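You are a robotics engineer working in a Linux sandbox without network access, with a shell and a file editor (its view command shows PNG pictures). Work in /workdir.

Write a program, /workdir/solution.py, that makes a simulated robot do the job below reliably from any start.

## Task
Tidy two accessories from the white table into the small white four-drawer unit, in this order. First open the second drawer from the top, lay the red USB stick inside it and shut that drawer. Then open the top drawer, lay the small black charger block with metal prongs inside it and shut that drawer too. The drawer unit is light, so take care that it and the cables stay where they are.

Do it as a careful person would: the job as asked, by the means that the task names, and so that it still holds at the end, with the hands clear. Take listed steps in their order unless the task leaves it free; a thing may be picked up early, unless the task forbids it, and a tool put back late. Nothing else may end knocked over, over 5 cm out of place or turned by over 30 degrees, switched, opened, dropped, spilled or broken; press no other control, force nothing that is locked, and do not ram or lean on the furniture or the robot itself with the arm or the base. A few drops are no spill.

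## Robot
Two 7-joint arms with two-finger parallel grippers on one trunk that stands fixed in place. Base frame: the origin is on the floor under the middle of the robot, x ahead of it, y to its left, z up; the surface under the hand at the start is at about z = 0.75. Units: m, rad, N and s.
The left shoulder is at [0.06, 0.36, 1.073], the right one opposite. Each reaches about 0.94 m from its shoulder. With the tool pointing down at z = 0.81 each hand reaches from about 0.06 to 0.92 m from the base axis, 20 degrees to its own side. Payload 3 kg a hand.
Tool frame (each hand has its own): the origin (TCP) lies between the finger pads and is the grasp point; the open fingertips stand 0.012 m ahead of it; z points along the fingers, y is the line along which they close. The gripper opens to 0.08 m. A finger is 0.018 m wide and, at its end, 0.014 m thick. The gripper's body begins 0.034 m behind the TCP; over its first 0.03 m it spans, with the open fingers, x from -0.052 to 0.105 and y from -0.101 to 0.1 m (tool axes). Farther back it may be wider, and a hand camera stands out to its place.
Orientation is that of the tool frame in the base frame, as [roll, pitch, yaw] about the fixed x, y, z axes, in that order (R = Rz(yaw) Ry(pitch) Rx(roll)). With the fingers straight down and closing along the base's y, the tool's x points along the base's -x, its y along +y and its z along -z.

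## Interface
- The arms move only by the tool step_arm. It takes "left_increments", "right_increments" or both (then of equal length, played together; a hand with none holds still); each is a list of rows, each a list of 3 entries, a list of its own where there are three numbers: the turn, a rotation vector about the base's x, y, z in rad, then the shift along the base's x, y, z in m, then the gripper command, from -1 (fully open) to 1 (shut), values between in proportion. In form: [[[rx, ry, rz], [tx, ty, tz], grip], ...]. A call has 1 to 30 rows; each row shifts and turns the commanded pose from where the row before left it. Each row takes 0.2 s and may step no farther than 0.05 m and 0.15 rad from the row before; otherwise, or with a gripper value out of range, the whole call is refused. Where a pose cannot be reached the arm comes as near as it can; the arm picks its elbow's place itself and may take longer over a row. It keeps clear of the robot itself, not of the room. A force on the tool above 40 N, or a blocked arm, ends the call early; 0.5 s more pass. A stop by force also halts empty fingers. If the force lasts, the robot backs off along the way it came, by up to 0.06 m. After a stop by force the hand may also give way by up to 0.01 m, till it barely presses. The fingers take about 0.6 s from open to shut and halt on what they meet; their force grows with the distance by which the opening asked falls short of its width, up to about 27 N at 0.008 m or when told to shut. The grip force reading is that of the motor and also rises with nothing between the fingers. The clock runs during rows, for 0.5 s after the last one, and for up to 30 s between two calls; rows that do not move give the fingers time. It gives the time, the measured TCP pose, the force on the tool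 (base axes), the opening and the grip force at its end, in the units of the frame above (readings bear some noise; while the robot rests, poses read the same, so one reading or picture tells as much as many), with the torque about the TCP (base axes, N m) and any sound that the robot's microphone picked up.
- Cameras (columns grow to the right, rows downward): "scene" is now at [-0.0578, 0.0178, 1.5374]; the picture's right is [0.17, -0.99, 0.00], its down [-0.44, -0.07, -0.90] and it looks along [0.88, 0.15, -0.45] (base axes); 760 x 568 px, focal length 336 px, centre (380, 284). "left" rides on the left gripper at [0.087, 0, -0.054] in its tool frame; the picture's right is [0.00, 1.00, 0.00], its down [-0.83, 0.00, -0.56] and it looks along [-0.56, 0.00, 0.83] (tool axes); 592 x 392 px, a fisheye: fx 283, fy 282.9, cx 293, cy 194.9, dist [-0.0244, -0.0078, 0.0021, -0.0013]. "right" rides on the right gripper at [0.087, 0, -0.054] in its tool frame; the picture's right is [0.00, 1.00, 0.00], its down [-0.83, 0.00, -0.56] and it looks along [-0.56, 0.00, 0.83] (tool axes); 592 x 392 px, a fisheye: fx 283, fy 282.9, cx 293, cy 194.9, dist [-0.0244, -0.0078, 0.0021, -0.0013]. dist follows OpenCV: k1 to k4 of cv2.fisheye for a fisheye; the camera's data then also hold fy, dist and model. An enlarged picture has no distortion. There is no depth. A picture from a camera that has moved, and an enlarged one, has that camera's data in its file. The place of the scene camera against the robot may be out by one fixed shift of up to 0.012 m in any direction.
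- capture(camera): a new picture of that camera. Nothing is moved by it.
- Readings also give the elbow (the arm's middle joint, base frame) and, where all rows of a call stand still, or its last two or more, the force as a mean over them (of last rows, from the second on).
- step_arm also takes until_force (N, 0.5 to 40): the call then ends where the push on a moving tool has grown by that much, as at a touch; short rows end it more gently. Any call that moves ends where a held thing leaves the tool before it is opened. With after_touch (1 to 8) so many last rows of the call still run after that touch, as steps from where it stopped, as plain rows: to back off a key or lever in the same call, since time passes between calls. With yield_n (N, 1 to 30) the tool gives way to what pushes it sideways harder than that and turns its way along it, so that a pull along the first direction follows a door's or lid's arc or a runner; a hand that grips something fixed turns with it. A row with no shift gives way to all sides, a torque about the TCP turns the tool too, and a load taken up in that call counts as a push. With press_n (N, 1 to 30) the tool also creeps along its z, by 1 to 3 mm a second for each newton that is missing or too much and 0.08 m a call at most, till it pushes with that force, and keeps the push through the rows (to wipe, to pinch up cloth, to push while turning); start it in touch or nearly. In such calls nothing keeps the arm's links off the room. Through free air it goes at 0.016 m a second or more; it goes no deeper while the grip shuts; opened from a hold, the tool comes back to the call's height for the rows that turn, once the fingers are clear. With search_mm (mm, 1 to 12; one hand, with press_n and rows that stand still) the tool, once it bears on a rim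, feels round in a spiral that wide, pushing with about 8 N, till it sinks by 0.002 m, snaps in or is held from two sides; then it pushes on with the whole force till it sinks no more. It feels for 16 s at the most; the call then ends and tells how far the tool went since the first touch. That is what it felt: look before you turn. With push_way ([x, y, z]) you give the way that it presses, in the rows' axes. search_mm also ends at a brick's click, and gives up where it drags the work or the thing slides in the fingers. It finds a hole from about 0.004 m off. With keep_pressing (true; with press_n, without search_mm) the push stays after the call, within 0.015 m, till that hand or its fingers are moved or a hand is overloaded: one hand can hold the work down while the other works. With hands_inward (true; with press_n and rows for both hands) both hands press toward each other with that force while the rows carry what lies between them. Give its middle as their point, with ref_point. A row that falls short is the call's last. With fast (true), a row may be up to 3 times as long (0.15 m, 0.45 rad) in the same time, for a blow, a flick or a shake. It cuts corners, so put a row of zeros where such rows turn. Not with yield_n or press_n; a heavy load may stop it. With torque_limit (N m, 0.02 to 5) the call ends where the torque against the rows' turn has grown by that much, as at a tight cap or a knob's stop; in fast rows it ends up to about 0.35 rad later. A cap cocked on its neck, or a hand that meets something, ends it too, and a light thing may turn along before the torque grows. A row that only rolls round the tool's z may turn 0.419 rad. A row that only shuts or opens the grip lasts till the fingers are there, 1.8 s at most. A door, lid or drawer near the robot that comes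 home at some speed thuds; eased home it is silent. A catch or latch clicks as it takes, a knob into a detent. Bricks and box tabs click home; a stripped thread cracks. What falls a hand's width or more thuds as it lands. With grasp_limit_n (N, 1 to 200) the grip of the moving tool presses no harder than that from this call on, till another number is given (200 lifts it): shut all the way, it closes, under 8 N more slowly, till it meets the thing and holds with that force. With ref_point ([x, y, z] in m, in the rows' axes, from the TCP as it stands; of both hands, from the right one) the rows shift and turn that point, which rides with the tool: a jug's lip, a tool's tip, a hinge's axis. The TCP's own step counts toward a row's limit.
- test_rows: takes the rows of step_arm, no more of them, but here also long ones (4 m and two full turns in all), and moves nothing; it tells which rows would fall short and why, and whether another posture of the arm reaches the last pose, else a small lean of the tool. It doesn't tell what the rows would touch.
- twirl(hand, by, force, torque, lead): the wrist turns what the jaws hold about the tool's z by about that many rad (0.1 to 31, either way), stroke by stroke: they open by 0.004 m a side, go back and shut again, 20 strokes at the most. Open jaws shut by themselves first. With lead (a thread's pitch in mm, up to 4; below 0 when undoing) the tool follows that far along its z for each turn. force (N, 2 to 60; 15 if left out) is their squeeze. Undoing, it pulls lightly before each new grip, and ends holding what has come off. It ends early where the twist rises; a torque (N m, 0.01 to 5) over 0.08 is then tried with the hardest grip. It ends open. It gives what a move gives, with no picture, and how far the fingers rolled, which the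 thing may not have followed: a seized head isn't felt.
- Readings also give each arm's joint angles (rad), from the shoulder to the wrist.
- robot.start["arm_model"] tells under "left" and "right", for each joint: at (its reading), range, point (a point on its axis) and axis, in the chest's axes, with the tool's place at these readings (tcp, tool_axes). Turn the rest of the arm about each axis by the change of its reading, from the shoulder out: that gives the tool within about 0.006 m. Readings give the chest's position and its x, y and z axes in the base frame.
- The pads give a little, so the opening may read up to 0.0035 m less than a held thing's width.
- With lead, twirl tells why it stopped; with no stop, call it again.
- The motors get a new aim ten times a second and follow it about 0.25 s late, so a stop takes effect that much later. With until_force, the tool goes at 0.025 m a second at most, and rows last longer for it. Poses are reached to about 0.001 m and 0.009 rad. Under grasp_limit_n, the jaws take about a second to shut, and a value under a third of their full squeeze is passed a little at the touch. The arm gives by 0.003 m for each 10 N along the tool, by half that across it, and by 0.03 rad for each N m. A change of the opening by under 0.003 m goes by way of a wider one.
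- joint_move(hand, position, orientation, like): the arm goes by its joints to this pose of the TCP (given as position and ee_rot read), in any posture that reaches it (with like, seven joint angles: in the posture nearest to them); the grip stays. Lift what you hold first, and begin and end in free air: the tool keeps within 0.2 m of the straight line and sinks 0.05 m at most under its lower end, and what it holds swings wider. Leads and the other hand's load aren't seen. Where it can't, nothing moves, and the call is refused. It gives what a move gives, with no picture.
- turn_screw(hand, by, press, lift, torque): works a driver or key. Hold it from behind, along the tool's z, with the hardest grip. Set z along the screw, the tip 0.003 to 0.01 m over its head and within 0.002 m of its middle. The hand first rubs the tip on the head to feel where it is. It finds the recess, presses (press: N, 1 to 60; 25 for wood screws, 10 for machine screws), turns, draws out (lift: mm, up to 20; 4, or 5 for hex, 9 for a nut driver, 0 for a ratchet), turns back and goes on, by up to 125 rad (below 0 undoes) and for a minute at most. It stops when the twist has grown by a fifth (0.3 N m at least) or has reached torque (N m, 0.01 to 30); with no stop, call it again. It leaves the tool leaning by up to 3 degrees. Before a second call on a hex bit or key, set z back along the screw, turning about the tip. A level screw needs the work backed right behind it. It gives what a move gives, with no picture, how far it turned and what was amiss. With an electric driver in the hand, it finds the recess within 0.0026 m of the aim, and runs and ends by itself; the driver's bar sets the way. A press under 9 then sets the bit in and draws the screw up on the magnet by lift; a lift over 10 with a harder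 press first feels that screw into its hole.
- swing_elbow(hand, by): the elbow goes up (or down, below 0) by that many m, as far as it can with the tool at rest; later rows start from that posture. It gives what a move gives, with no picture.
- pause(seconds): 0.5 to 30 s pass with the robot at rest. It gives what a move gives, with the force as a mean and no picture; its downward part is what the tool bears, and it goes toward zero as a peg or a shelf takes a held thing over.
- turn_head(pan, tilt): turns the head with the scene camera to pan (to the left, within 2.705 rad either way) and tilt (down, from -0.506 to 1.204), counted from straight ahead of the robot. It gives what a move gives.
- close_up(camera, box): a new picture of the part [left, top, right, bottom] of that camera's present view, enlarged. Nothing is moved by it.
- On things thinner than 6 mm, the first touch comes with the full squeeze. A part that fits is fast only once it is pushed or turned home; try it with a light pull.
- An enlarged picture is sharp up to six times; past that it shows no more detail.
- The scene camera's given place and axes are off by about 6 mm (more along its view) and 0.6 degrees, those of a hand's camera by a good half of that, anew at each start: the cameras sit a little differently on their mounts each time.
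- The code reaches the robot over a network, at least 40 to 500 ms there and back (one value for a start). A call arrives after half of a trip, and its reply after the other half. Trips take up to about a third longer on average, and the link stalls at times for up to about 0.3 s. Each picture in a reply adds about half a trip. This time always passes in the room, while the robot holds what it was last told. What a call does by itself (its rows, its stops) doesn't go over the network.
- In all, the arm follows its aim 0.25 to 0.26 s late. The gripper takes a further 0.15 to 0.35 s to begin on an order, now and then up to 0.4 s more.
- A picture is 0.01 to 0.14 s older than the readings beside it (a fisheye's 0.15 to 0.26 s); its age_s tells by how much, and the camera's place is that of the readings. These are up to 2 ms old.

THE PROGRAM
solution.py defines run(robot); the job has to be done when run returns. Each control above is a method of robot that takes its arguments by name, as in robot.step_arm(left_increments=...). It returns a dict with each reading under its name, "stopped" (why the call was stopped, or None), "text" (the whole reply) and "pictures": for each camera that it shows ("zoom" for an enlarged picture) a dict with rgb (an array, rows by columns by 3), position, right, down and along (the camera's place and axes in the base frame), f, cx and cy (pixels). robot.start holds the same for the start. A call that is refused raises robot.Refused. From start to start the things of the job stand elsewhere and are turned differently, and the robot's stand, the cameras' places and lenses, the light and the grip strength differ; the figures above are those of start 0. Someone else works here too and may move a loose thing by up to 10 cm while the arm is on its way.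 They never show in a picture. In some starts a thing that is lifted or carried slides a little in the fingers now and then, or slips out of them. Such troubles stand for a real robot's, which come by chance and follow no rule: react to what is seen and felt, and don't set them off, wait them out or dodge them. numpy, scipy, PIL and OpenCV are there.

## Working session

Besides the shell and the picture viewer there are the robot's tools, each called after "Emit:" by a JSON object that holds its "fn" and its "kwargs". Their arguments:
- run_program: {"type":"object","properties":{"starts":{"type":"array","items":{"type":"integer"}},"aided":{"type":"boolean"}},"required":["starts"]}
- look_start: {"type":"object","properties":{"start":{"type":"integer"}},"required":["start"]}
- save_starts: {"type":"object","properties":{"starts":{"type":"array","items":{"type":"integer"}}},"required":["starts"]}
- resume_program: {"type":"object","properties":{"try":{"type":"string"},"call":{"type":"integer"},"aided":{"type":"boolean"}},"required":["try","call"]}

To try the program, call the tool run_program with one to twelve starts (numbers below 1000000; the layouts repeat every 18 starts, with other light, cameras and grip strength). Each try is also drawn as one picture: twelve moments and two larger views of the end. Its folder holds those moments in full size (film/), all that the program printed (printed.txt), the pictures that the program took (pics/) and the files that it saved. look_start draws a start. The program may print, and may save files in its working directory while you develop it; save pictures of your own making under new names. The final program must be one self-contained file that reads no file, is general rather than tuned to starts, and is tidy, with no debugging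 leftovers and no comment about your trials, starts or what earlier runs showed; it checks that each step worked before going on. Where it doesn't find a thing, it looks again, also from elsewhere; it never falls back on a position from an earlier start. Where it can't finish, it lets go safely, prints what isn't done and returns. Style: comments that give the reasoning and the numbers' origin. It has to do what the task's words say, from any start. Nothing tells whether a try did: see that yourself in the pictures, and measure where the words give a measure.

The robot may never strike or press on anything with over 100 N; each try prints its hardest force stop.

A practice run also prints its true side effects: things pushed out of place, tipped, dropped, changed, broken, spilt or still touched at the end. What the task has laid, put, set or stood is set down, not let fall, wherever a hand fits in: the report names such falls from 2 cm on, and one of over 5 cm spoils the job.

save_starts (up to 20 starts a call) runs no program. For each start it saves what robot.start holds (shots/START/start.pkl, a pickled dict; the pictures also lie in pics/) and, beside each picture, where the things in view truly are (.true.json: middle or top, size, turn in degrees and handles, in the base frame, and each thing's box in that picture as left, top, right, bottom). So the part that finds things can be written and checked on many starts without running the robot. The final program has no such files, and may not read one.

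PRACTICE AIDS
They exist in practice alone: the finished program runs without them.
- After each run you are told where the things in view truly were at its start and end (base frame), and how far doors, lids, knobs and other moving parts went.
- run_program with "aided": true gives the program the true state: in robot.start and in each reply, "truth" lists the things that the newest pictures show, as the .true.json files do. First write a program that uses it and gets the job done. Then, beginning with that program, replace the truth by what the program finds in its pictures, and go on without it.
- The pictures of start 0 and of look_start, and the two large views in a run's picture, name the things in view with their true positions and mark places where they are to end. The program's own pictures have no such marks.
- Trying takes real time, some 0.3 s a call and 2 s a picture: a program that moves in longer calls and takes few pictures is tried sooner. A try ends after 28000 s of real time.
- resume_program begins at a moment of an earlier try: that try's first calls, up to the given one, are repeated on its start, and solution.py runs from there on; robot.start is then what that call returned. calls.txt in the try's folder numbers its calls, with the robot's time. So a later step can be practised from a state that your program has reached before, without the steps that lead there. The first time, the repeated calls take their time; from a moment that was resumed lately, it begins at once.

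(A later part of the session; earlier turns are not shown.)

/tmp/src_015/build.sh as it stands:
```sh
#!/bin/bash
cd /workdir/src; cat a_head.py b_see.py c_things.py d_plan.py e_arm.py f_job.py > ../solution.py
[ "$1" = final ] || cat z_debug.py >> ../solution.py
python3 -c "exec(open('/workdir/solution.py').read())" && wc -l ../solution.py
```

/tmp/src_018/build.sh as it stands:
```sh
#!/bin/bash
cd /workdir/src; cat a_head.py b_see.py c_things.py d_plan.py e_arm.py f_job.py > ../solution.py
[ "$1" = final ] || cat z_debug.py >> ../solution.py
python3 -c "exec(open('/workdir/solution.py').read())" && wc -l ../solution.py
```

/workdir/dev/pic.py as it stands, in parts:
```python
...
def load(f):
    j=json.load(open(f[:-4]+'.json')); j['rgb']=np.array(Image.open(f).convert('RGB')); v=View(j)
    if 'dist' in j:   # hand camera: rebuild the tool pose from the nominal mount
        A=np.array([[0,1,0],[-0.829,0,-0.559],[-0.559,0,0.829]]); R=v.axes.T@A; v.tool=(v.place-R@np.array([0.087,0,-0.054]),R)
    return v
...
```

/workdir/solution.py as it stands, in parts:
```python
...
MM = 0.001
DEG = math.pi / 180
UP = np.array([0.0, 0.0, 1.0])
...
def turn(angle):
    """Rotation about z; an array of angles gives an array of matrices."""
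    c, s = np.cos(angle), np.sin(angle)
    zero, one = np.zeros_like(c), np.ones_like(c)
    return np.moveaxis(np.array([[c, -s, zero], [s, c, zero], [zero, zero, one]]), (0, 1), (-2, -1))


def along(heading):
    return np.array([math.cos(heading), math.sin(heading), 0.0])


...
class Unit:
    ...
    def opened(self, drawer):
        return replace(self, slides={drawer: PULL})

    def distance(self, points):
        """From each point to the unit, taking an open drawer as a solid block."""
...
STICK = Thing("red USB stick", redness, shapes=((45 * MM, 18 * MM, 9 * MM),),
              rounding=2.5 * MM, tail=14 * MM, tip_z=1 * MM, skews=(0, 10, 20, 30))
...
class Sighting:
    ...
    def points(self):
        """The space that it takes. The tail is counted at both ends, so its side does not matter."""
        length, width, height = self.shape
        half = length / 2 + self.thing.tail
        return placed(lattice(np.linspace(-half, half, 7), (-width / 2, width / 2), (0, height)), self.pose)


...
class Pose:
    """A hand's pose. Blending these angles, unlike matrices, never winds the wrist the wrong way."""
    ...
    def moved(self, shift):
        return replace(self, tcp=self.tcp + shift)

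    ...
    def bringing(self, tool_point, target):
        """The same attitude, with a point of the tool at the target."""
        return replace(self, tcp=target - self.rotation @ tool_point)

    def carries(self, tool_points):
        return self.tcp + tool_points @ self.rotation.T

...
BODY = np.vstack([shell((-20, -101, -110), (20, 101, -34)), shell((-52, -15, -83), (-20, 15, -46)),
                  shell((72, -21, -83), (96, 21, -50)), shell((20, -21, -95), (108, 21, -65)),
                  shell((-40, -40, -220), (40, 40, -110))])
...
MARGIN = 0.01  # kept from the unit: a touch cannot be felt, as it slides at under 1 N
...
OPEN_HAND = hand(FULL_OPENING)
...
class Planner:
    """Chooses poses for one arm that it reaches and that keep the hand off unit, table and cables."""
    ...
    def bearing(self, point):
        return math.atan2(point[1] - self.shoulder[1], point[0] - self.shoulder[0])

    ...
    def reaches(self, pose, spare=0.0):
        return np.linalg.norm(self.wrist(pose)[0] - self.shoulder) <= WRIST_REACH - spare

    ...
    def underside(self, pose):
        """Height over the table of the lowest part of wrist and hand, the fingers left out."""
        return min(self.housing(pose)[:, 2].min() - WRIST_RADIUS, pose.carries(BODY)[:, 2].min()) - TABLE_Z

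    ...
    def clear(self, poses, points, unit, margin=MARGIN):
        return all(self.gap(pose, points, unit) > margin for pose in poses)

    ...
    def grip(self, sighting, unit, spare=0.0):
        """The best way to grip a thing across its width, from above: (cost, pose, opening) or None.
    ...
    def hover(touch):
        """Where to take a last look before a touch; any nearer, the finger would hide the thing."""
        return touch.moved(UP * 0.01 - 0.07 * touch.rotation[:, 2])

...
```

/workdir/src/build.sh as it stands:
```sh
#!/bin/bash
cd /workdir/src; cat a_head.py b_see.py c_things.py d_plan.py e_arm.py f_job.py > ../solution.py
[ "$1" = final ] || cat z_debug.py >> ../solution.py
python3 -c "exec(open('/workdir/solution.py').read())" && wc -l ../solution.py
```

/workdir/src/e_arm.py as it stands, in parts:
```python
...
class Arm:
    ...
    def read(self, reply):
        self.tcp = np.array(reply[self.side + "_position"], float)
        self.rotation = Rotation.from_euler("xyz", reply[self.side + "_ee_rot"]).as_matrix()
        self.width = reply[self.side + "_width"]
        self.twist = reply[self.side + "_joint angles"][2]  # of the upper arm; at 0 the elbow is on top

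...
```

Emit:
{"fn": "run_program", "kwargs": {"starts": [0,3,4,6,11,13,33,52], "aided": true}}

```text
start 0: the program ran to its end; ended at 462 s after 172 calls; force stops 0; side effects: none; picture: runs/021_start0/film.png
truly, at the start (base frame, m): second mini drawer middle [0.982, -0.056, 0.874], slid to 0.0 (shut 0.0, open 0.15); usb stick middle [0.901, -0.208, 0.754], turned 137.0 degrees; top mini drawer middle [0.982, -0.056, 0.927], slid to 0.0 (shut 0.0, open 0.15); plug charger middle [0.8, 0.07, 0.762], turned -90.0 degrees; thin white cable usb-c plug middle [0.577, 0.008, 0.753], turned 4.0 degrees; grey cable middle [0.589, -0.171, 0.753]; grey cable usb-a plug middle [0.616, -0.029, 0.754], turned -88.0 degrees; beige cable usb-a plug middle [0.603, -0.312, 0.754], turned 132.0 degrees; thin white cable middle [0.61, -0.043, 0.752]; ivory cable middle [0.652, -0.202, 0.752]; beige cable usb-c plug middle [0.677, -0.297, 0.753], turned -104.0 degrees; ivory cable usb-c plug middle [0.681, -0.051, 0.753], turned 27.0 degrees; thick white cable usb-c plug middle [0.697, -0.27, 0.753], turned -42.0 degrees
truly, at the end (base frame, m): second mini drawer middle [0.983, -0.056, 0.874], slid to 0.0 (shut 0.0, open 0.15); top mini drawer middle [0.983, -0.056, 0.927], slid to -0.0 (shut 0.0, open 0.15); plug charger middle [0.981, -0.035, 0.929], turned -33.0 degrees; drawer top [0.979, -0.056, 0.917], turned -90.0 degrees; thick white cable usb-a plug middle [0.719, -0.381, 0.754], turned -88.0 degrees; beige cable middle [0.694, -0.384, 0.753]; thick white cable middle [0.754, -0.366, 0.754]; ivory cable usb-a plug middle [0.739, -0.302, 0.754], turned -106.0 degrees; beige cable usb-c plug middle [0.677, -0.297, 0.753], turned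 -104.0 degrees; thick white cable usb-c plug middle [0.697, -0.27, 0.753], turned -42.0 degrees; beige cable usb-a plug middle [0.603, -0.312, 0.754], turned 132.0 degrees; ivory cable middle [0.652, -0.202, 0.752]; grey cable middle [0.589, -0.171, 0.753]; grey cable usb-c plug middle [0.727, -0.121, 0.753], turned 131.0 degrees
truly, parts that move: second mini drawer slides from 0 (shut) to 150 (open) mm: 0 at the start, 0 to 138.8 on the way, 0 at the end; top mini drawer slides from 0 (shut) to 150 (open) mm: 0 at the start, 0 to 138.5 on the way, -0 at the end; third mini drawer slides from 0 (shut) to 150 (open) mm: 0 at the start, 0 to 0 on the way, 0 at the end; bottom mini drawer slides from 0 (shut) to 150 (open) mm: 0 at the start, 0 to 0.1 on the way, 0.1 at the end
The USB stick is in the second drawer, the charger in the top one, and both are shut.

start 3: the program ran to its end; ended at 551 s after 200 calls; force stops 0; side effects: none; picture: runs/021_start3/film.png
truly, at the start (base frame, m): second mini drawer middle [0.982, -0.006, 0.874], slid to 0.0 (shut 0.0, open 0.15); usb stick middle [0.898, -0.354, 0.754], turned 55.0 degrees; top mini drawer middle [0.982, -0.006, 0.927], slid to 0.0 (shut 0.0, open 0.15); plug charger middle [0.8, 0.12, 0.762], turned -90.0 degrees; thin white cable usb-c plug middle [0.577, 0.058, 0.753], turned 4.0 degrees; grey cable usb-a plug middle [0.616, 0.021, 0.754], turned -88.0 degrees; thin white cable middle [0.61, 0.007, 0.752]; ivory cable usb-c plug middle [0.681, -0.001, 0.753], turned 27.0 degrees; thin white cable usb-a plug middle [0.761, 0.025, 0.754], turned 177.0 degrees; beige cable usb-a plug middle [0.603, -0.262, 0.754], turned 132.0 degrees; beige cable usb-c plug middle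 [0.677, -0.247, 0.753], turned -104.0 degrees; beige cable middle [0.694, -0.334, 0.753]; grey cable usb-c plug middle [0.727, -0.071, 0.753], turned 131.0 degrees; thick white cable usb-c plug middle [0.697, -0.22, 0.753], turned -42.0 degrees
truly, at the end (base frame, m): second mini drawer middle [0.981, -0.007, 0.874], slid to 0.0 (shut 0.0, open 0.15); top mini drawer middle [0.981, -0.007, 0.927], slid to -0.0 (shut 0.0, open 0.15); plug charger middle [1.005, -0.02, 0.935], turned 154.0 degrees; drawer top [0.977, -0.007, 0.917], turned -91.0 degrees; beige cable middle [0.694, -0.334, 0.753]; thick white cable usb-a plug middle [0.719, -0.331, 0.754], turned -88.0 degrees; thick white cable middle [0.754, -0.316, 0.754]; ivory cable usb-a plug middle [0.739, -0.252, 0.754], turned -106.0 degrees; beige cable usb-c plug middle [0.677, -0.247, 0.753], turned -104.0 degrees; beige cable usb-a plug middle [0.603, -0.262, 0.754], turned 132.0 degrees; thick white cable usb-c plug middle [0.697, -0.22, 0.753], turned -42.0 degrees; ivory cable middle [0.652, -0.152, 0.752]; grey cable middle [0.589, -0.122, 0.753]
truly, parts that move: second mini drawer slides from 0 (shut) to 150 (open) mm: 0 at the start, 0 to 140.3 on the way, 0 at the end; top mini drawer slides from 0 (shut) to 150 (open) mm: 0 at the start, 0 to 138.9 on the way, -0 at the end; third mini drawer slides from 0 (shut) to 150 (open) mm: 0 at the start, 0 to 0 on the way, 0 at the end; bottom mini drawer slides from 0 (shut) to 150 (open) mm: 0 at the start, 0 to 0 on the way, 0 at the end
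The USB stick is in the second drawer, the charger in the top one, and both are shut.

start 4: the program ran to its end; ended at 465 s after 174 calls; force stops 0; side effects: none; picture: runs/021_start4/film.png
truly, at the start (base frame, m): second mini drawer middle [0.932, 0.043, 0.874], slid to 0.0 (shut 0.0, open 0.15); usb stick middle [0.95, -0.271, 0.754], turned 63.0 degrees; top mini drawer middle [0.932, 0.043, 0.927], slid to 0.0 (shut 0.0, open 0.15); plug charger middle [0.75, 0.17, 0.762], turned -90.0 degrees; thin white cable usb-c plug middle [0.527, 0.108, 0.753], turned 4.0 degrees; beige cable usb-c plug middle [0.627, -0.197, 0.753], turned -104.0 degrees; thick white cable usb-c plug middle [0.647, -0.17, 0.753], turned -42.0 degrees; grey cable usb-a plug middle [0.566, 0.071, 0.754], turned -89.0 degrees; beige cable usb-a plug middle [0.553, -0.212, 0.754], turned 132.0 degrees; ivory cable usb-a plug middle [0.689, -0.202, 0.754], turned -106.0 degrees; beige cable middle [0.644, -0.284, 0.753]; thick white cable usb-a plug middle [0.669, -0.281, 0.754], turned -88.0 degrees; thin white cable middle [0.56, 0.057, 0.752]; thick white cable middle [0.704, -0.266, 0.754]; ivory cable middle [0.601, -0.103, 0.752]; ivory cable usb-c plug middle [0.631, 0.049, 0.753], turned 27.0 degrees
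truly, at the end (base frame, m): second mini drawer middle [0.931, 0.044, 0.874], slid to 0.0 (shut 0.0, open 0.15); usb stick middle [0.911, 0.034, 0.869], turned 11.0 degrees; drawer top [0.927, 0.045, 0.865], turned -91.0 degrees; top mini drawer middle [0.931, 0.044, 0.927], slid to -0.0 (shut 0.0, open 0.15); plug charger middle [0.915, 0.062, 0.929], turned -41.0 degrees; drawer top [0.927, 0.045, 0.917], turned -91.0 degrees; thick white cable usb-a plug middle [0.669, -0.281, 0.754], turned -88.0 degrees; thick white cable middle [0.704, -0.266, 0.754]; beige cable middle [0.644, -0.284, 0.753]; ivory cable usb-a plug middle [0.689, -0.202, 0.754], turned -106.0 degrees; beige cable usb-c plug middle [0.627, -0.197, 0.753], turned -104.0 degrees; thick white cable usb-c plug middle [0.647, -0.17, 0.753], turned -42.0 degrees; beige cable usb-a plug middle [0.553, -0.212, 0.754], turned 132.0 degrees; mini drawer unit middle [0.95, 0.044, 0.864], turned -91.0 degrees
truly, parts that move: second mini drawer slides from 0 (shut) to 150 (open) mm: 0 at the start, 0 to 141.6 on the way, 0 at the end; top mini drawer slides from 0 (shut) to 150 (open) mm: 0 at the start, 0 to 138.8 on the way, -0 at the end; third mini drawer slides from 0 (shut) to 150 (open) mm: 0 at the start, 0 to 0 on the way, 0 at the end; bottom mini drawer slides from 0 (shut) to 150 (open) mm: 0 at the start, 0 to 0.1 on the way, 0.1 at the end
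The USB stick is in the second drawer, the charger in the top one, and both are shut.

start 6: the program ran to its end; ended at 520 s after 201 calls; force stops 0; side effects: drawer unit was pushed out of place; charger was dropped, not set down; plug charger was let fall 6 cm into its place; picture: runs/021_start6/film.png
truly, at the start (base frame, m): second mini drawer middle [0.982, -0.007, 0.874], slid to 0.0 (shut 0.0, open 0.15); usb stick middle [0.959, -0.293, 0.754], turned 135.0 degrees; top mini drawer middle [0.982, -0.007, 0.927], slid to 0.0 (shut 0.0, open 0.15); plug charger middle [0.8, 0.12, 0.762], turned -90.0 degrees; beige cable usb-a plug middle [0.603, -0.262, 0.754], turned 132.0 degrees; beige cable usb-c plug middle [0.677, -0.247, 0.753], turned -104.0 degrees; beige cable middle [0.694, -0.334, 0.753]; thick white cable usb-c plug middle [0.697, -0.22, 0.753], turned -42.0 degrees; thick white cable usb-a plug middle [0.719, -0.331, 0.754], turned -88.0 degrees; ivory cable usb-a plug middle [0.739, -0.252, 0.754], turned -106.0 degrees; ivory cable middle [0.651, -0.153, 0.752]; thick white cable middle [0.754, -0.316, 0.754]; grey cable middle [0.589, -0.121, 0.753]; thin white cable usb-c plug middle [0.577, 0.058, 0.753], turned 4.0 degrees; grey cable usb-c plug middle [0.727, -0.071, 0.753], turned 131.0 degrees
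truly, at the end (base frame, m): second mini drawer middle [1.055, -0.007, 0.874], slid to 0.0 (shut 0.0, open 0.15); usb stick middle [1.015, -0.023, 0.869], turned -155.0 degrees; drawer top [1.051, -0.007, 0.865], turned -90.0 degrees; top mini drawer middle [0.98, -0.007, 0.927], slid to 0.0752 (shut 0.0, open 0.15); plug charger middle [0.963, -0.004, 0.949], turned 180.0 degrees; drawer top [0.976, -0.007, 0.917], turned -90.0 degrees; beige cable middle [0.694, -0.334, 0.753]; thick white cable usb-a plug middle [0.719, -0.331, 0.754], turned -88.0 degrees; thick white cable middle [0.754, -0.316, 0.754]; ivory cable usb-a plug middle [0.739, -0.252, 0.754], turned -106.0 degrees; beige cable usb-c plug middle [0.677, -0.247, 0.753], turned -104.0 degrees; beige cable usb-a plug middle [0.603, -0.262, 0.754], turned 132.0 degrees; thick white cable usb-c plug middle [0.697, -0.22, 0.753], turned -42.0 degrees; ivory cable middle [0.651, -0.153, 0.752]; grey cable middle [0.589, -0.121, 0.753]
truly, parts that move: second mini drawer slides from 0 (shut) to 150 (open) mm: 0 at the start, 0 to 138.2 on the way, 0 at the end; top mini drawer slides from 0 (shut) to 150 (open) mm: 0 at the start, 0 to 138.7 on the way, 75.2 at the end; third mini drawer slides from 0 (shut) to 150 (open) mm: 0 at the start, 0 to 0 on the way, 0 at the end; bottom mini drawer slides from 0 (shut) to 150 (open) mm: 0 at the start, 0 to 0 on the way, 0 at the end
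Trying to shut the top drawer: the drawer unit can no longer be made out.
Trying to shut the top drawer: the drawer unit can no longer be made out.
Trying to shut the top drawer: the drawer unit can no longer be made out.
Not done: shut the top drawer; see that the second drawer has stayed shut.

start 11: the program ran to its end; ended at 91 s after 34 calls; force stops 0; side effects: none; picture: runs/021_start11/film.png
truly, at the start (base frame, m): second mini drawer middle [0.982, -0.006, 0.874], slid to 0.0 (shut 0.0, open 0.15); usb stick middle [0.947, -0.217, 0.754], turned -141.0 degrees; top mini drawer middle [0.982, -0.006, 0.927], slid to 0.0 (shut 0.0, open 0.15); plug charger middle [0.8, 0.12, 0.762], turned -90.0 degrees; drawer top [0.978, -0.006, 0.917], turned -90.0 degrees; beige cable usb-a plug middle [0.603, -0.262, 0.754], turned 132.0 degrees; beige cable usb-c plug middle [0.677, -0.247, 0.753], turned -104.0 degrees; thin white cable usb-c plug middle [0.577, 0.058, 0.753], turned 4.0 degrees; beige cable middle [0.694, -0.334, 0.753]; thick white cable usb-c plug middle [0.697, -0.22, 0.753], turned -42.0 degrees; thick white cable usb-a plug middle [0.719, -0.331, 0.754], turned -88.0 degrees; grey cable middle [0.589, -0.121, 0.753]; ivory cable middle [0.652, -0.152, 0.752]; ivory cable usb-a plug middle [0.739, -0.252, 0.754], turned -106.0 degrees; grey cable usb-a plug middle [0.616, 0.021, 0.754], turned -88.0 degrees; thick white cable middle [0.754, -0.316, 0.754]
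truly, at the end (base frame, m): second mini drawer middle [0.982, -0.006, 0.874], slid to 0.0 (shut 0.0, open 0.15); usb stick middle [0.96, -0.14, 0.754], turned -137.0 degrees; top mini drawer middle [0.982, -0.006, 0.927], slid to 0.0 (shut 0.0, open 0.15); plug charger middle [0.8, 0.12, 0.762], turned -90.0 degrees; beige cable middle [0.694, -0.334, 0.753]; thick white cable usb-a plug middle [0.719, -0.331, 0.754], turned -88.0 degrees; thick white cable middle [0.754, -0.316, 0.754]; ivory cable usb-a plug middle [0.739, -0.252, 0.754], turned -106.0 degrees; beige cable usb-c plug middle [0.677, -0.247, 0.753], turned -104.0 degrees; beige cable usb-a plug middle [0.603, -0.262, 0.754], turned 132.0 degrees; thick white cable usb-c plug middle [0.697, -0.22, 0.753], turned -42.0 degrees; ivory cable middle [0.652, -0.152, 0.752]; grey cable middle [0.589, -0.121, 0.753]
truly, parts that move: second mini drawer slides from 0 (shut) to 150 (open) mm: 0 at the start, 0 to 0 on the way, 0 at the end; top mini drawer slides from 0 (shut) to 150 (open) mm: 0 at the start, 0 to 0 on the way, 0 at the end; third mini drawer slides from 0 (shut) to 150 (open) mm: 0 at the start, 0 to 0 on the way, 0 at the end; bottom mini drawer slides from 0 (shut) to 150 (open) mm: 0 at the start, 0 to 0 on the way, 0 at the end
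Trying to lay the USB stick in the second drawer: the red USB stick lies where no finger gets at it.
Trying to lay the USB stick in the second drawer: the red USB stick lies where no finger gets at it.
Trying to lay the USB stick in the second drawer: the red USB stick lies where no finger gets at it.
Not done: lay the USB stick in the second drawer; shut the second drawer; lay the charger in the top drawer; shut the top drawer; see that the second drawer has stayed shut.

start 13: the program ran to its end; ended at 278 s after 113 calls; force stops 0; side effects: none; picture: runs/021_start13/film.png
truly, at the start (base frame, m): second mini drawer middle [0.982, -0.057, 0.874], slid to 0.0 (shut 0.0, open 0.15); usb stick middle [0.904, -0.479, 0.754], turned -147.0 degrees; top mini drawer middle [0.982, -0.057, 0.927], slid to 0.0 (shut 0.0, open 0.15); plug charger middle [0.8, 0.07, 0.762], turned -90.0 degrees; grey cable middle [0.589, -0.171, 0.753]; beige cable usb-a plug middle [0.603, -0.312, 0.754], turned 132.0 degrees; ivory cable middle [0.651, -0.203, 0.752]; beige cable usb-c plug middle [0.677, -0.297, 0.753], turned -104.0 degrees; thick white cable usb-c plug middle [0.697, -0.27, 0.753], turned -42.0 degrees
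truly, at the end (base frame, m): second mini drawer middle [0.981, -0.058, 0.874], slid to 0.0 (shut 0.0, open 0.15); usb stick middle [0.931, -0.064, 0.869], turned -145.0 degrees; top mini drawer middle [0.981, -0.058, 0.927], slid to -0.0 (shut 0.0, open 0.15); plug charger middle [0.947, -0.041, 0.935], turned -14.0 degrees; drawer top [0.977, -0.058, 0.917], turned -90.0 degrees; thick white cable usb-a plug middle [0.719, -0.381, 0.754], turned -88.0 degrees; beige cable middle [0.694, -0.384, 0.753]; thick white cable middle [0.753, -0.366, 0.754]; ivory cable usb-a plug middle [0.739, -0.302, 0.754], turned -106.0 degrees; beige cable usb-c plug middle [0.677, -0.297, 0.753], turned -104.0 degrees; thick white cable usb-c plug middle [0.697, -0.27, 0.753], turned -42.0 degrees; beige cable usb-a plug middle [0.603, -0.312, 0.754], turned 132.0 degrees; ivory cable middle [0.651, -0.203, 0.752]; grey cable middle [0.589, -0.171, 0.753]; grey cable usb-c plug middle [0.727, -0.121, 0.753], turned 131.0 degrees
truly, parts that move: second mini drawer slides from 0 (shut) to 150 (open) mm: 0 at the start, 0 to 137 on the way, 0 at the end; top mini drawer slides from 0 (shut) to 150 (open) mm: 0 at the start, 0 to 140 on the way, -0 at the end; third mini drawer slides from 0 (shut) to 150 (open) mm: 0 at the start, 0 to 0 on the way, 0 at the end; bottom mini drawer slides from 0 (shut) to 150 (open) mm: 0 at the start, 0 to 0 on the way, 0 at the end; station power switch turns from -12 (shut) to 12 (open) degrees: -12 at the start, -12 to -12 on the way, -12 at the end
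The USB stick is in the second drawer, the charger in the top one, and both are shut.

start 33: the program ran to its end; ended at 104 s after 35 calls; force stops 0; side effects: none; picture: runs/021_start33/film.png
truly, at the start (base frame, m): second mini drawer middle [0.982, 0.093, 0.874], slid to 0.0 (shut 0.0, open 0.15); usb stick middle [0.949, -0.29, 0.754], turned -111.0 degrees; top mini drawer middle [0.982, 0.093, 0.927], slid to 0.0 (shut 0.0, open 0.15); plug charger middle [0.8, 0.22, 0.762], turned -90.0 degrees; beige cable usb-a plug middle [0.603, -0.162, 0.754], turned 132.0 degrees; beige cable middle [0.694, -0.234, 0.753]; beige cable usb-c plug middle [0.677, -0.147, 0.753], turned -104.0 degrees; thick white cable usb-a plug middle [0.719, -0.231, 0.754], turned -88.0 degrees; thick white cable usb-c plug middle [0.697, -0.12, 0.753], turned -42.0 degrees; thick white cable middle [0.754, -0.216, 0.754]; ivory cable usb-a plug middle [0.739, -0.152, 0.754], turned -106.0 degrees; ivory cable middle [0.651, -0.053, 0.752]; thin white cable usb-c plug middle [0.577, 0.158, 0.753], turned 4.0 degrees; grey cable middle [0.589, -0.021, 0.753]; grey cable usb-a plug middle [0.616, 0.121, 0.754], turned -89.0 degrees; thin white cable middle [0.61, 0.107, 0.752]
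truly, at the end (base frame, m): second mini drawer middle [0.982, 0.093, 0.874], slid to 0.0 (shut 0.0, open 0.15); usb stick middle [1.002, -0.272, 0.754], turned -114.0 degrees; top mini drawer middle [0.982, 0.093, 0.927], slid to 0.0 (shut 0.0, open 0.15); plug charger middle [0.8, 0.22, 0.762], turned -90.0 degrees; beige cable middle [0.694, -0.234, 0.753]; thick white cable usb-a plug middle [0.719, -0.231, 0.754], turned -88.0 degrees; thick white cable middle [0.754, -0.216, 0.754]; ivory cable usb-a plug middle [0.739, -0.152, 0.754], turned -106.0 degrees; beige cable usb-c plug middle [0.677, -0.147, 0.753], turned -104.0 degrees; beige cable usb-a plug middle [0.603, -0.162, 0.754], turned 132.0 degrees; thin white cable usb-c plug middle [0.577, 0.158, 0.753], turned 4.0 degrees; thin white cable usb-a plug middle [0.761, 0.125, 0.754], turned 177.0 degrees; thick white cable usb-c plug middle [0.697, -0.12, 0.753], turned -42.0 degrees; grey cable usb-a plug middle [0.616, 0.121, 0.754], turned -89.0 degrees; ivory cable usb-c plug middle [0.681, 0.099, 0.753], turned 27.0 degrees; thin white cable middle [0.61, 0.107, 0.752]
truly, parts that move: second mini drawer slides from 0 (shut) to 150 (open) mm: 0 at the start, 0 to 0 on the way, 0 at the end; top mini drawer slides from 0 (shut) to 150 (open) mm: 0 at the start, 0 to 0 on the way, 0 at the end; third mini drawer slides from 0 (shut) to 150 (open) mm: 0 at the start, 0 to 0 on the way, 0 at the end; bottom mini drawer slides from 0 (shut) to 150 (open) mm: 0 at the start, 0 to 0 on the way, 0 at the end; station power switch turns from -12 (shut) to 12 (open) degrees: -12 at the start, -12 to -12 on the way, -12 at the end
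Trying to lay the USB stick in the second drawer: the red USB stick lies where no finger gets at it.
Trying to lay the USB stick in the second drawer: the red USB stick lies where no finger gets at it.
Trying to lay the USB stick in the second drawer: the red USB stick lies where no finger gets at it.
Not done: lay the USB stick in the second drawer; shut the second drawer; lay the charger in the top drawer; shut the top drawer; see that the second drawer has stayed shut.

start 52: the program ran to its end; ended at 552 s after 200 calls; force stops 0; side effects: none; picture: runs/021_start52/film.png
truly, at the start (base frame, m): second mini drawer middle [0.932, 0.144, 0.874], slid to 0.0 (shut 0.0, open 0.15); usb stick middle [0.942, -0.303, 0.754], turned 93.0 degrees; top mini drawer middle [0.932, 0.144, 0.927], slid to 0.0 (shut 0.0, open 0.15); plug charger middle [0.75, 0.27, 0.762], turned -90.0 degrees; beige cable usb-a plug middle [0.553, -0.112, 0.754], turned 132.0 degrees; beige cable usb-c plug middle [0.627, -0.097, 0.753], turned -104.0 degrees; thick white cable usb-c plug middle [0.647, -0.07, 0.753], turned -42.0 degrees; ivory cable middle [0.602, -0.002, 0.752]; beige cable middle [0.644, -0.184, 0.753]; ivory cable usb-a plug middle [0.689, -0.102, 0.754], turned -106.0 degrees; grey cable middle [0.539, 0.029, 0.753]; thick white cable usb-a plug middle [0.669, -0.181, 0.754], turned -88.0 degrees; thick white cable middle [0.704, -0.166, 0.754]; grey cable usb-c plug middle [0.677, 0.079, 0.753], turned 131.0 degrees; thin white cable usb-c plug middle [0.527, 0.208, 0.753], turned 4.0 degrees; grey cable usb-a plug middle [0.566, 0.171, 0.754], turned -88.0 degrees
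truly, at the end (base frame, m): second mini drawer middle [0.927, 0.145, 0.874], slid to 0.0011 (shut 0.0, open 0.15); usb stick middle [0.894, 0.131, 0.869], turned 163.0 degrees; top mini drawer middle [0.928, 0.145, 0.927], slid to -0.0 (shut 0.0, open 0.15); plug charger middle [0.923, 0.141, 0.929], turned -25.0 degrees; mini drawer unit middle [0.947, 0.145, 0.864], turned -91.0 degrees; thick white cable usb-a plug middle [0.669, -0.181, 0.754], turned -88.0 degrees; thin white cable usb-a plug middle [0.711, 0.175, 0.754], turned 177.0 degrees; beige cable middle [0.644, -0.184, 0.753]; thick white cable middle [0.704, -0.166, 0.754]; ivory cable usb-c plug middle [0.631, 0.149, 0.753], turned 27.0 degrees; grey cable usb-a plug middle [0.566, 0.171, 0.754], turned -88.0 degrees; thin white cable usb-c plug middle [0.527, 0.208, 0.753], turned 4.0 degrees; third mini drawer middle [0.928, 0.145, 0.822], slid to 0.0002 (shut 0.0, open 0.15); thin white cable middle [0.56, 0.157, 0.752]; ivory cable usb-a plug middle [0.689, -0.102, 0.754], turned -106.0 degrees; black phone middle [0.694, -0.63, 0.754], turned 82.0 degrees
truly, parts that move: second mini drawer slides from 0 (shut) to 150 (open) mm: 0 at the start, 0 to 139.9 on the way, 1.1 at the end; top mini drawer slides from 0 (shut) to 150 (open) mm: 0 at the start, 0 to 138.1 on the way, -0 at the end; third mini drawer slides from 0 (shut) to 150 (open) mm: 0 at the start, 0 to 0.3 on the way, 0.2 at the end; bottom mini drawer slides from 0 (shut) to 150 (open) mm: 0 at the start, 0 to 0.4 on the way, 0.3 at the end; station power switch turns from -12 (shut) to 12 (open) degrees: -12 at the start, -12 to -12 on the way, -12 at the end
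The USB stick is in the second drawer, the charger in the top one, and both are shut.
```

```bash
cd /workdir; python3 - <<'EOF'
import glob,re,numpy as np
for d in sorted(glob.glob('runs/0*_start*')):
    try: L=open(d+'/debug.txt').read().split('\n')
    except: continue
    last={}; held=False; step=''
    for i,l in enumerate(L):
        if l.startswith('> '): step=l.split()[1]
        m=re.search(r'TRUE (usb|plug) \[(.*?)\] (\S+)',l)
        if m:
            p=np.array(eval(m[2]))
            if m[1] in last and p[2]<0.77 and last[m[1]][2]<0.77 and np.linalg.norm(p-last[m[1]])>0.015:
                prev=' '.join(L[max(0,i-3):i+2])
                if 'press_n' not in prev and 'thud' not in prev and 'left the tool' not in prev:
                    print(d,m[1],last[m[1]][:2],'->',p[:2],'by',np.round(np.linalg.norm(p-last[m[1]]),3),'in',step,'dist',np.round(np.linalg.norm(p[:2]-(0.06,-0.36 if m[1]=='usb' else 0.36)),3))
            last[m[1]]=p
EOF
grep -v "^Q" runs/021_start33/debug.txt | cut -c1-170 | head -30;  grep -v "^Q" runs/015_start33/debug.txt | cut -c1-170 | head -30
```

```text
runs/012_start9 usb [ 0.91  -0.168] -> [ 0.953 -0.226] by 0.072 in slide dist 0.903
runs/014_start20 usb [ 0.954 -0.257] -> [ 0.974 -0.182] by 0.078 in slide dist 0.931
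runs/014_start33 usb [ 0.949 -0.29 ] -> [ 1.    -0.298] by 0.052 in slide dist 0.942
runs/015_start33 usb [ 0.949 -0.29 ] -> [ 0.899 -0.346] by 0.075 in slide dist 0.839
runs/015_start52 usb [ 0.942 -0.303] -> [ 0.874 -0.353] by 0.084 in slide dist 0.814
runs/017_start12 plug [0.8  0.22] -> [0.861 0.194] by 0.066 in pick dist 0.818
runs/020_start12 usb [ 0.891 -0.248] -> [ 0.893 -0.322] by 0.074 in pick dist 0.834
runs/021_start11 usb [ 0.947 -0.217] -> [ 0.96 -0.14] by 0.078 in slide dist 0.926
runs/021_start33 usb [ 0.949 -0.29 ] -> [ 1.002 -0.272] by 0.056 in slide dist 0.946
      TRUE second 0.0
      TRUE usb [0.949, -0.29, 0.754] -111.0 0
      TRUE top 0.0
      TRUE plug [0.8, 0.22, 0.762] -90.0 0
   find_unit = (U[890.4  93.  759. ] 0.5 {},0.951)
      TRUE mini [1.001, 0.093, 0.864] -90.0 0
   find_unit = (U[879.3  93.9 751.2] -0.6 {},0.719)
> locate (stick)
   find_things ()
   find_things (S[ 977.9 -289.5] 70deg w18 c0.65)
   see = S[ 953.1 -283.2] 68deg w18 c0.66
   locate = (right,S[ 953.1 -283.2] 68deg w18 c0.66)
> slide (right,S[ 953.1 -283.2] 68deg w18 c0.66,P[ 942 -329  776][ -15   50 -184],P[ 875 -318  776][ -15   55 -184])
   see = S[ 950.8 -283.9] 69deg w18 c0.49
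      TRUE usb [1.002, -0.272, 0.754] -114.0 0
   [21] r [ 940.3 -329.1  772. ] w79.6 F[-0.3, 0.2, 0.0] ['until_force'] t62.8  
> locate (stick)
   see = S[1006.8 -264.7] 61deg w18 c0.54
   see = S[1007.  -264.9] 63deg w18 c0.61
   locate = (right,S[1007.  -264.9] 63deg w18 c0.61)
> locate (stick)
   see = S[1007.  -264.7] 64deg w18 c0.61
   locate = (right,S[1007.  -264.7] 64deg w18 c0.61)
> locate (stick)
   see = S[1006.8 -265. ] 64deg w18 c0.61
   locate = (right,S[1006.8 -265. ] 64deg w18 c0.61)
calls 35 low 0.807 elbow y 0.36 real 183
      TRUE second 0.0
      TRUE usb [0.949, -0.29, 0.754] -111.0 0
      TRUE top 0.0
      TRUE plug [0.8, 0.22, 0.762] -90.0 0
   find_unit = (U[892.6  93.3 757.4] 0.1 {},1.160)
      TRUE mini [1.001, 0.093, 0.864] -90.0 0
   find_unit = (U[878.3  93.5 751.4] -0.3 {},0.717)
> locate (stick)
   find_things ()
   find_things (S[ 978.2 -289.7] 69deg w18 c0.66,S[ 978.1 -289.5] 70deg w18 c0.65)
   see = S[ 952.7 -283.7] 69deg w18 c0.66
   locate = (right,S[ 952.7 -283.7] 69deg w18 c0.66)
> slide (right,S[ 952.7 -283.7] 69deg w18 c0.66,P[ 936 -328  776][ -25   55 -184],P[ 867 -316  776][ -25   55 -184])
   see = S[ 950.6 -283.9] 69deg w18 c0.56
      TRUE usb [0.899, -0.346, 0.754] -114.0 0
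   [22] r [ 933.1 -327.1  771.2] w79.6 F[0.5, 0.0, 0.6] ['until_force'] t70.9  
> locate (stick)
   see = S[ 903.  -340.2] 66deg w18 c0.62
   see = S[ 903.1 -339.9] 66deg w18 c0.68
   locate = (right,S[ 903.1 -339.9] 66deg w18 c0.68)
> open_drawer (1)
   fit_unit (U[879.3  93.4 749.9] -0.4 {},1.341)
   fit_slide = (-0.001,1.249)
   [40] l [867.9  93.8 891. ] w9.8 F[0.0, -0.6, 1.3] ['grasp_limit_n'] t120.9  
      TRUE second 0.1388
   [41] l [728.2  94.2 891.2] w9.8 F[-0.9, 1.3, 0.9] [] t125.2  
   [42] l [728.3  94.2 891.2] w27.6 F[0.1, -0.7, -0.2] ['grasp_limit_n'] t127.8  
   fit_unit (U[878.2  92.7 749.7] -0.4 {1: np.float64(138.7)},1.219)
   fit_slide = (0.138,1.013)
> locate (stick)
```

```bash
cd /workdir; cat > /tmp/t.py <<'EOF'
exec(open('/workdir/solution.py').read())
pl=Planner(-1); res=[]
for pitch in range(24,62,3):
  for swing in range(-50,51,10):
    for spin in range(120,241,10):
      for side in (1,-1):
        P=Pose(np.zeros(3),swing*DEG*pl.sign,pitch*DEG,pl.sign*spin*DEG); tip=np.array([-0.009,0.048*pl.sign*side,0.012])
        if P.carries(tip)[2]>P.carries(tip*(1,-1,1))[2]+0.004: continue
        lo,hi=0.85,0.96
        for k in range(9):
            m=(lo+hi)/2; Q=P.bringing(tip,np.array([0.06+m,-0.36,0.759]))
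            if pl.reaches(Q,-2.5*MM): lo=m
            else: hi=m
        Q=P.bringing(tip,np.array([0.06+lo,-0.36,0.759]))
        res.append((round(lo,4),pitch,swing,spin,side,round(pl.underside(Q),4),round(Q.carries(BODY)[:,2].min()-.75,4)))
for lim in (0.014,0.008,0.004,0.002,0,-1):
    print(lim,sorted([r for r in res if r[5]>lim],reverse=True)[:3])
print([r for r in sorted(res,reverse=True) if r[5]>0.002 and r[2]<0][:3])
for sw in range(-20,31,10): print(sw,[r for r in sorted(res,reverse=True) if r[5]>0.003 and r[2]==sw and r[4]==1][:1])
EOF
python3 /tmp/t.py; grep -v "^Q" runs/014_start20/debug.txt | cut -c1-200 | sed -n 8,30p
```

```text
0.014 [(0.9155, 42, 30, 180, 1, np.float64(0.0159), np.float64(0.0159)), (0.9155, 42, -30, 180, -1, np.float64(0.0159), np.float64(0.0159)), (0.9142, 42, 40, 180, 1, np.float64(0.0159), np.float64(0.0159))]
0.008 [(0.9192, 36, -30, 180, -1, np.float64(0.0083), np.float64(0.0083)), (0.9183, 36, 40, 180, 1, np.float64(0.0083), np.float64(0.0083)), (0.9183, 36, -40, 180, -1, np.float64(0.0083), np.float64(0.0083))]
0.004 [(0.9205, 33, -30, 180, -1, np.float64(0.0045), np.float64(0.0045)), (0.9198, 33, 40, 180, 1, np.float64(0.0044), np.float64(0.0045)), (0.9198, 33, -40, 180, -1, np.float64(0.0045), np.float64(0.0045))]
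0.002 [(0.9205, 33, -30, 180, -1, np.float64(0.0045), np.float64(0.0045)), (0.9205, 27, -30, 170, -1, np.float64(0.0027), np.float64(0.0027)), (0.9198, 33, 40, 180, 1, np.float64(0.0044), np.float64(0.0045))]
0 [(0.9215, 30, -30, 180, -1, np.float64(0.0008), np.float64(0.0008)), (0.9209, 30, -40, 180, -1, np.float64(0.0008), np.float64(0.0008)), (0.9205, 33, -30, 180, -1, np.float64(0.0045), np.float64(0.0045))]
-1 [(0.923, 24, 30, 180, 1, np.float64(-0.025), np.float64(-0.0067)), (0.923, 24, -30, 180, -1, np.float64(-0.0067), np.float64(-0.0067)), (0.9224, 27, 30, 180, 1, np.float64(-0.0195), np.float64(-0.003))]
[(0.9205, 33, -30, 180, -1, np.float64(0.0045), np.float64(0.0045)), (0.9205, 27, -30, 170, -1, np.float64(0.0027), np.float64(0.0027)), (0.9198, 33, -40, 180, -1, np.float64(0.0045), np.float64(0.0045))]
-20 [(0.8831, 27, -20, 200, 1, np.float64(0.0045), np.float64(0.0045))]
-10 [(0.8889, 36, -10, 180, 1, np.float64(0.0083), np.float64(0.0083))]
0 [(0.8966, 39, 0, 180, 1, np.float64(0.0121), np.float64(0.0121))]
10 [(0.9052, 39, 10, 180, 1, np.float64(0.0121), np.float64(0.0121))]
20 [(0.9132, 39, 20, 180, 1, np.float64(0.0121), np.float64(0.0121))]
30 [(0.9192, 36, 30, 180, 1, np.float64(0.0056), np.float64(0.0083))]
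> locate (stick)
   find_things ()
   find_things (S[ 942.5 -266.9] 74deg w18 c0.66,S[ 942.5 -266.9] 74deg w18 c0.66)
   find_things (S[ 953.  -263.2] 72deg w18 c0.59,S[ 953.  -263.4] 72deg w18 c0.58)
   see = S[ 953.  -263.2] 72deg w18 c0.59
   locate = (right,S[ 953.  -263.2] 72deg w18 c0.59)
> slide (right,S[ 953.  -263.2] 72deg w18 c0.59,P[ 945 -309  778][ -14   50 -187],P[ 839 -291  777][ -14   55 -187])
   see = S[ 951.5 -263. ] 72deg w18 c0.52
      TRUE usb [0.974, -0.182, 0.754] 71.0 0
   [22] r [ 941.7 -309.4  773.6] w80.2 F[0.5, 0.4, -0.4] ['until_force'] t57.9  
> locate (stick)
   find_things (S[ 974.  -187.9] 71deg w18 c0.68,S[ 974.  -187.9] 70deg w18 c0.68)
   see = S[ 974.  -187.9] 71deg w18 c0.68
   find_things (S[ 972.6 -188.2] 71deg w18 c0.63,S[ 972.6 -188.1] 71deg w18 c0.63)
   see = S[ 972.6 -188.2] 71deg w18 c0.63
   locate = (right,S[ 972.6 -188.2] 71deg w18 c0.63)
> locate (stick)
   find_things (S[ 973.6 -188.4] 71deg w18 c0.66,S[ 973.6 -188.4] 71deg w18 c0.66)
   see = S[ 973.6 -188.4] 71deg w18 c0.66
   locate = (right,S[ 973.6 -188.4] 71deg w18 c0.66)
> locate (stick)
   find_things (S[ 972.6 -188. ] 70deg w18 c0.64,S[ 972.6 -188. ] 70deg w18 c0.64)
   see = S[ 972.6 -188. ] 70deg w18 c0.64
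```

```bash
cd /workdir; cat > dev/t_reach.py <<'EOF'
import time,sys,glob,json,collections
from multiprocessing import Pool
exec(open('/workdir/solution.py').read())
LAY=[]
for s in range(18):
    T=json.load(open(glob.glob(f'/workdir/shots/{s}/pics/*scene*.true.json')[0])); T=T if isinstance(T,list) else T.get('things',T)
    T={t['name']:t for t in T}
    LAY.append((s,np.array(T['second mini drawer']['handles'][0][:2]),np.array(T['usb stick']['centre'][:2]),T['usb stick']['yaw']))
pl=Planner(-1)
def touch(point,unit,lowest,spent,margin,pitches,swings,side=1):
    for pitch,swing in itertools.product(pitches,swings):
        pose=Pose(point,pl.bearing(point)+side*pl.sign*swing*DEG,pitch*DEG,pl.sign*(180+4*side)*DEG).bringing(pl.pusher*(1,side,1),point)
        if pl.reaches(pose,-spent) and pl.underside(pose)>lowest and pl.clear([pose,pose.moved(UP*0.03),pl.hover(pose)],OPEN_HAND,unit,margin): return pose
P0=(60,55,50,45,42,39,36); S0=(20,30,10,40,0,55)
V={'base':(MARGIN,P0,S0,(1,)),'m3':(0.003,P0,S0,(1,)),'fine':(MARGIN,P0+(33,),range(-10,56,5),(1,)),'both':(MARGIN,P0+(33,),range(-10,56,5),(1,-1)),'both m3':(0.003,P0+(33,),range(-10,56,5),(1,-1))}
def one(i):
    rng=np.random.default_rng(i); s,h,st,yaw=LAY[i%18]
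    p=st+rng.uniform(0.05,0.09)*along(rng.uniform(0,2*math.pi))[:2]; yaw=yaw*DEG
    if i==0: p,yaw,h=np.array([0.96,-0.14]),-137*DEG,np.array([0.88,-0.006])
    u=Unit(np.r_[h[0]-0.002,h[1],.75,0]); S=Sighting(STICK,np.r_[p,.75,yaw],STICK.shapes[0],1,None)
    if u.distance(S.points()).min()<0.002: return None
    if pl.grip(S,u.opened(1)): return {k:True for k in V}
    axes=turn(yaw); corner=axes@(np.sign((pl.shoulder-S.place)@axes)*(0.0225,0.0065,0)); r={}
    for k,(m,P,Sw,sides) in V.items():
        r[k]=any(touch(S.place+UP*0.009+sh*corner,u,0.004,2.5*MM,m,P,Sw,side) for sh in (0.95,0.3) for side in sides)
    if i==0 or len(set(r.values()))>1: print(i,p.round(3),np.linalg.norm(p-pl.shoulder[:2]).round(3),u.distance(S.place).round(3),r)
    return r
R=[r for r in Pool().map(one,range(720)) if r]
print(len(R),{k:round(np.mean([r[k] for r in R]),3) for k in V})
EOF
src/build.sh; time python3 dev/t_reach.py
```

```text
1348 ../solution.py
142 [ 0.982 -0.271] 0.926 0.337 {'base': False, 'm3': False, 'fine': False, 'both': True, 'both m3': True}
411 [ 0.993 -0.322] 0.934 0.338 {'base': False, 'm3': False, 'fine': False, 'both': True, 'both m3': True}
448 [ 0.981 -0.27 ] 0.926 0.336 {'base': False, 'm3': False, 'fine': True, 'both': True, 'both m3': True}
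551 [ 0.964 -0.13 ] 0.933 0.046 {'base': False, 'm3': False, 'fine': False, 'both': False, 'both m3': True}
577 [ 0.962 -0.129] 0.931 0.045 {'base': False, 'm3': False, 'fine': False, 'both': False, 'both m3': True}
582 [ 0.991 -0.243] 0.938 0.159 {'base': False, 'm3': False, 'fine': False, 'both': True, 'both m3': True}
616 [ 0.994 -0.32 ] 0.935 0.286 {'base': False, 'm3': False, 'fine': True, 'both': True, 'both m3': True}
629 [ 0.967 -0.135] 0.935 0.051 {'base': False, 'm3': False, 'fine': False, 'both': False, 'both m3': True}
0 [ 0.96 -0.14] 0.926 0.056 {'base': False, 'm3': True, 'fine': False, 'both': True, 'both m3': True}
26 [ 0.967 -0.19 ] 0.923 0.056 {'base': False, 'm3': True, 'fine': False, 'both': False, 'both m3': True}
50 [ 0.991 -0.283] 0.934 0.349 {'base': False, 'm3': False, 'fine': False, 'both': True, 'both m3': True}
450 [ 0.968 -0.189] 0.924 0.055 {'base': False, 'm3': False, 'fine': False, 'both': False, 'both m3': True}
504 [ 0.951 -0.2  ] 0.905 0.066 {'base': False, 'm3': True, 'fine': True, 'both': True, 'both m3': True}
531 [ 0.986 -0.202] 0.939 0.118 {'base': False, 'm3': False, 'fine': False, 'both': True, 'both m3': True}
532 [ 0.987 -0.205] 0.94 0.171 {'base': False, 'm3': False, 'fine': False, 'both': True, 'both m3': True}
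630 [ 0.974 -0.204] 0.927 0.07 {'base': False, 'm3': False, 'fine': False, 'both': False, 'both m3': True}
712 [ 0.983 -0.187] 0.939 0.153 {'base': False, 'm3': False, 'fine': True, 'both': True, 'both m3': True}
691 {'base': np.float64(0.793), 'm3': np.float64(0.797), 'fine': np.float64(0.799), 'both': np.float64(0.809), 'both m3': np.float64(0.818)}
real	0m48.821s
user	1m34.094s
sys	0m0.128s
```

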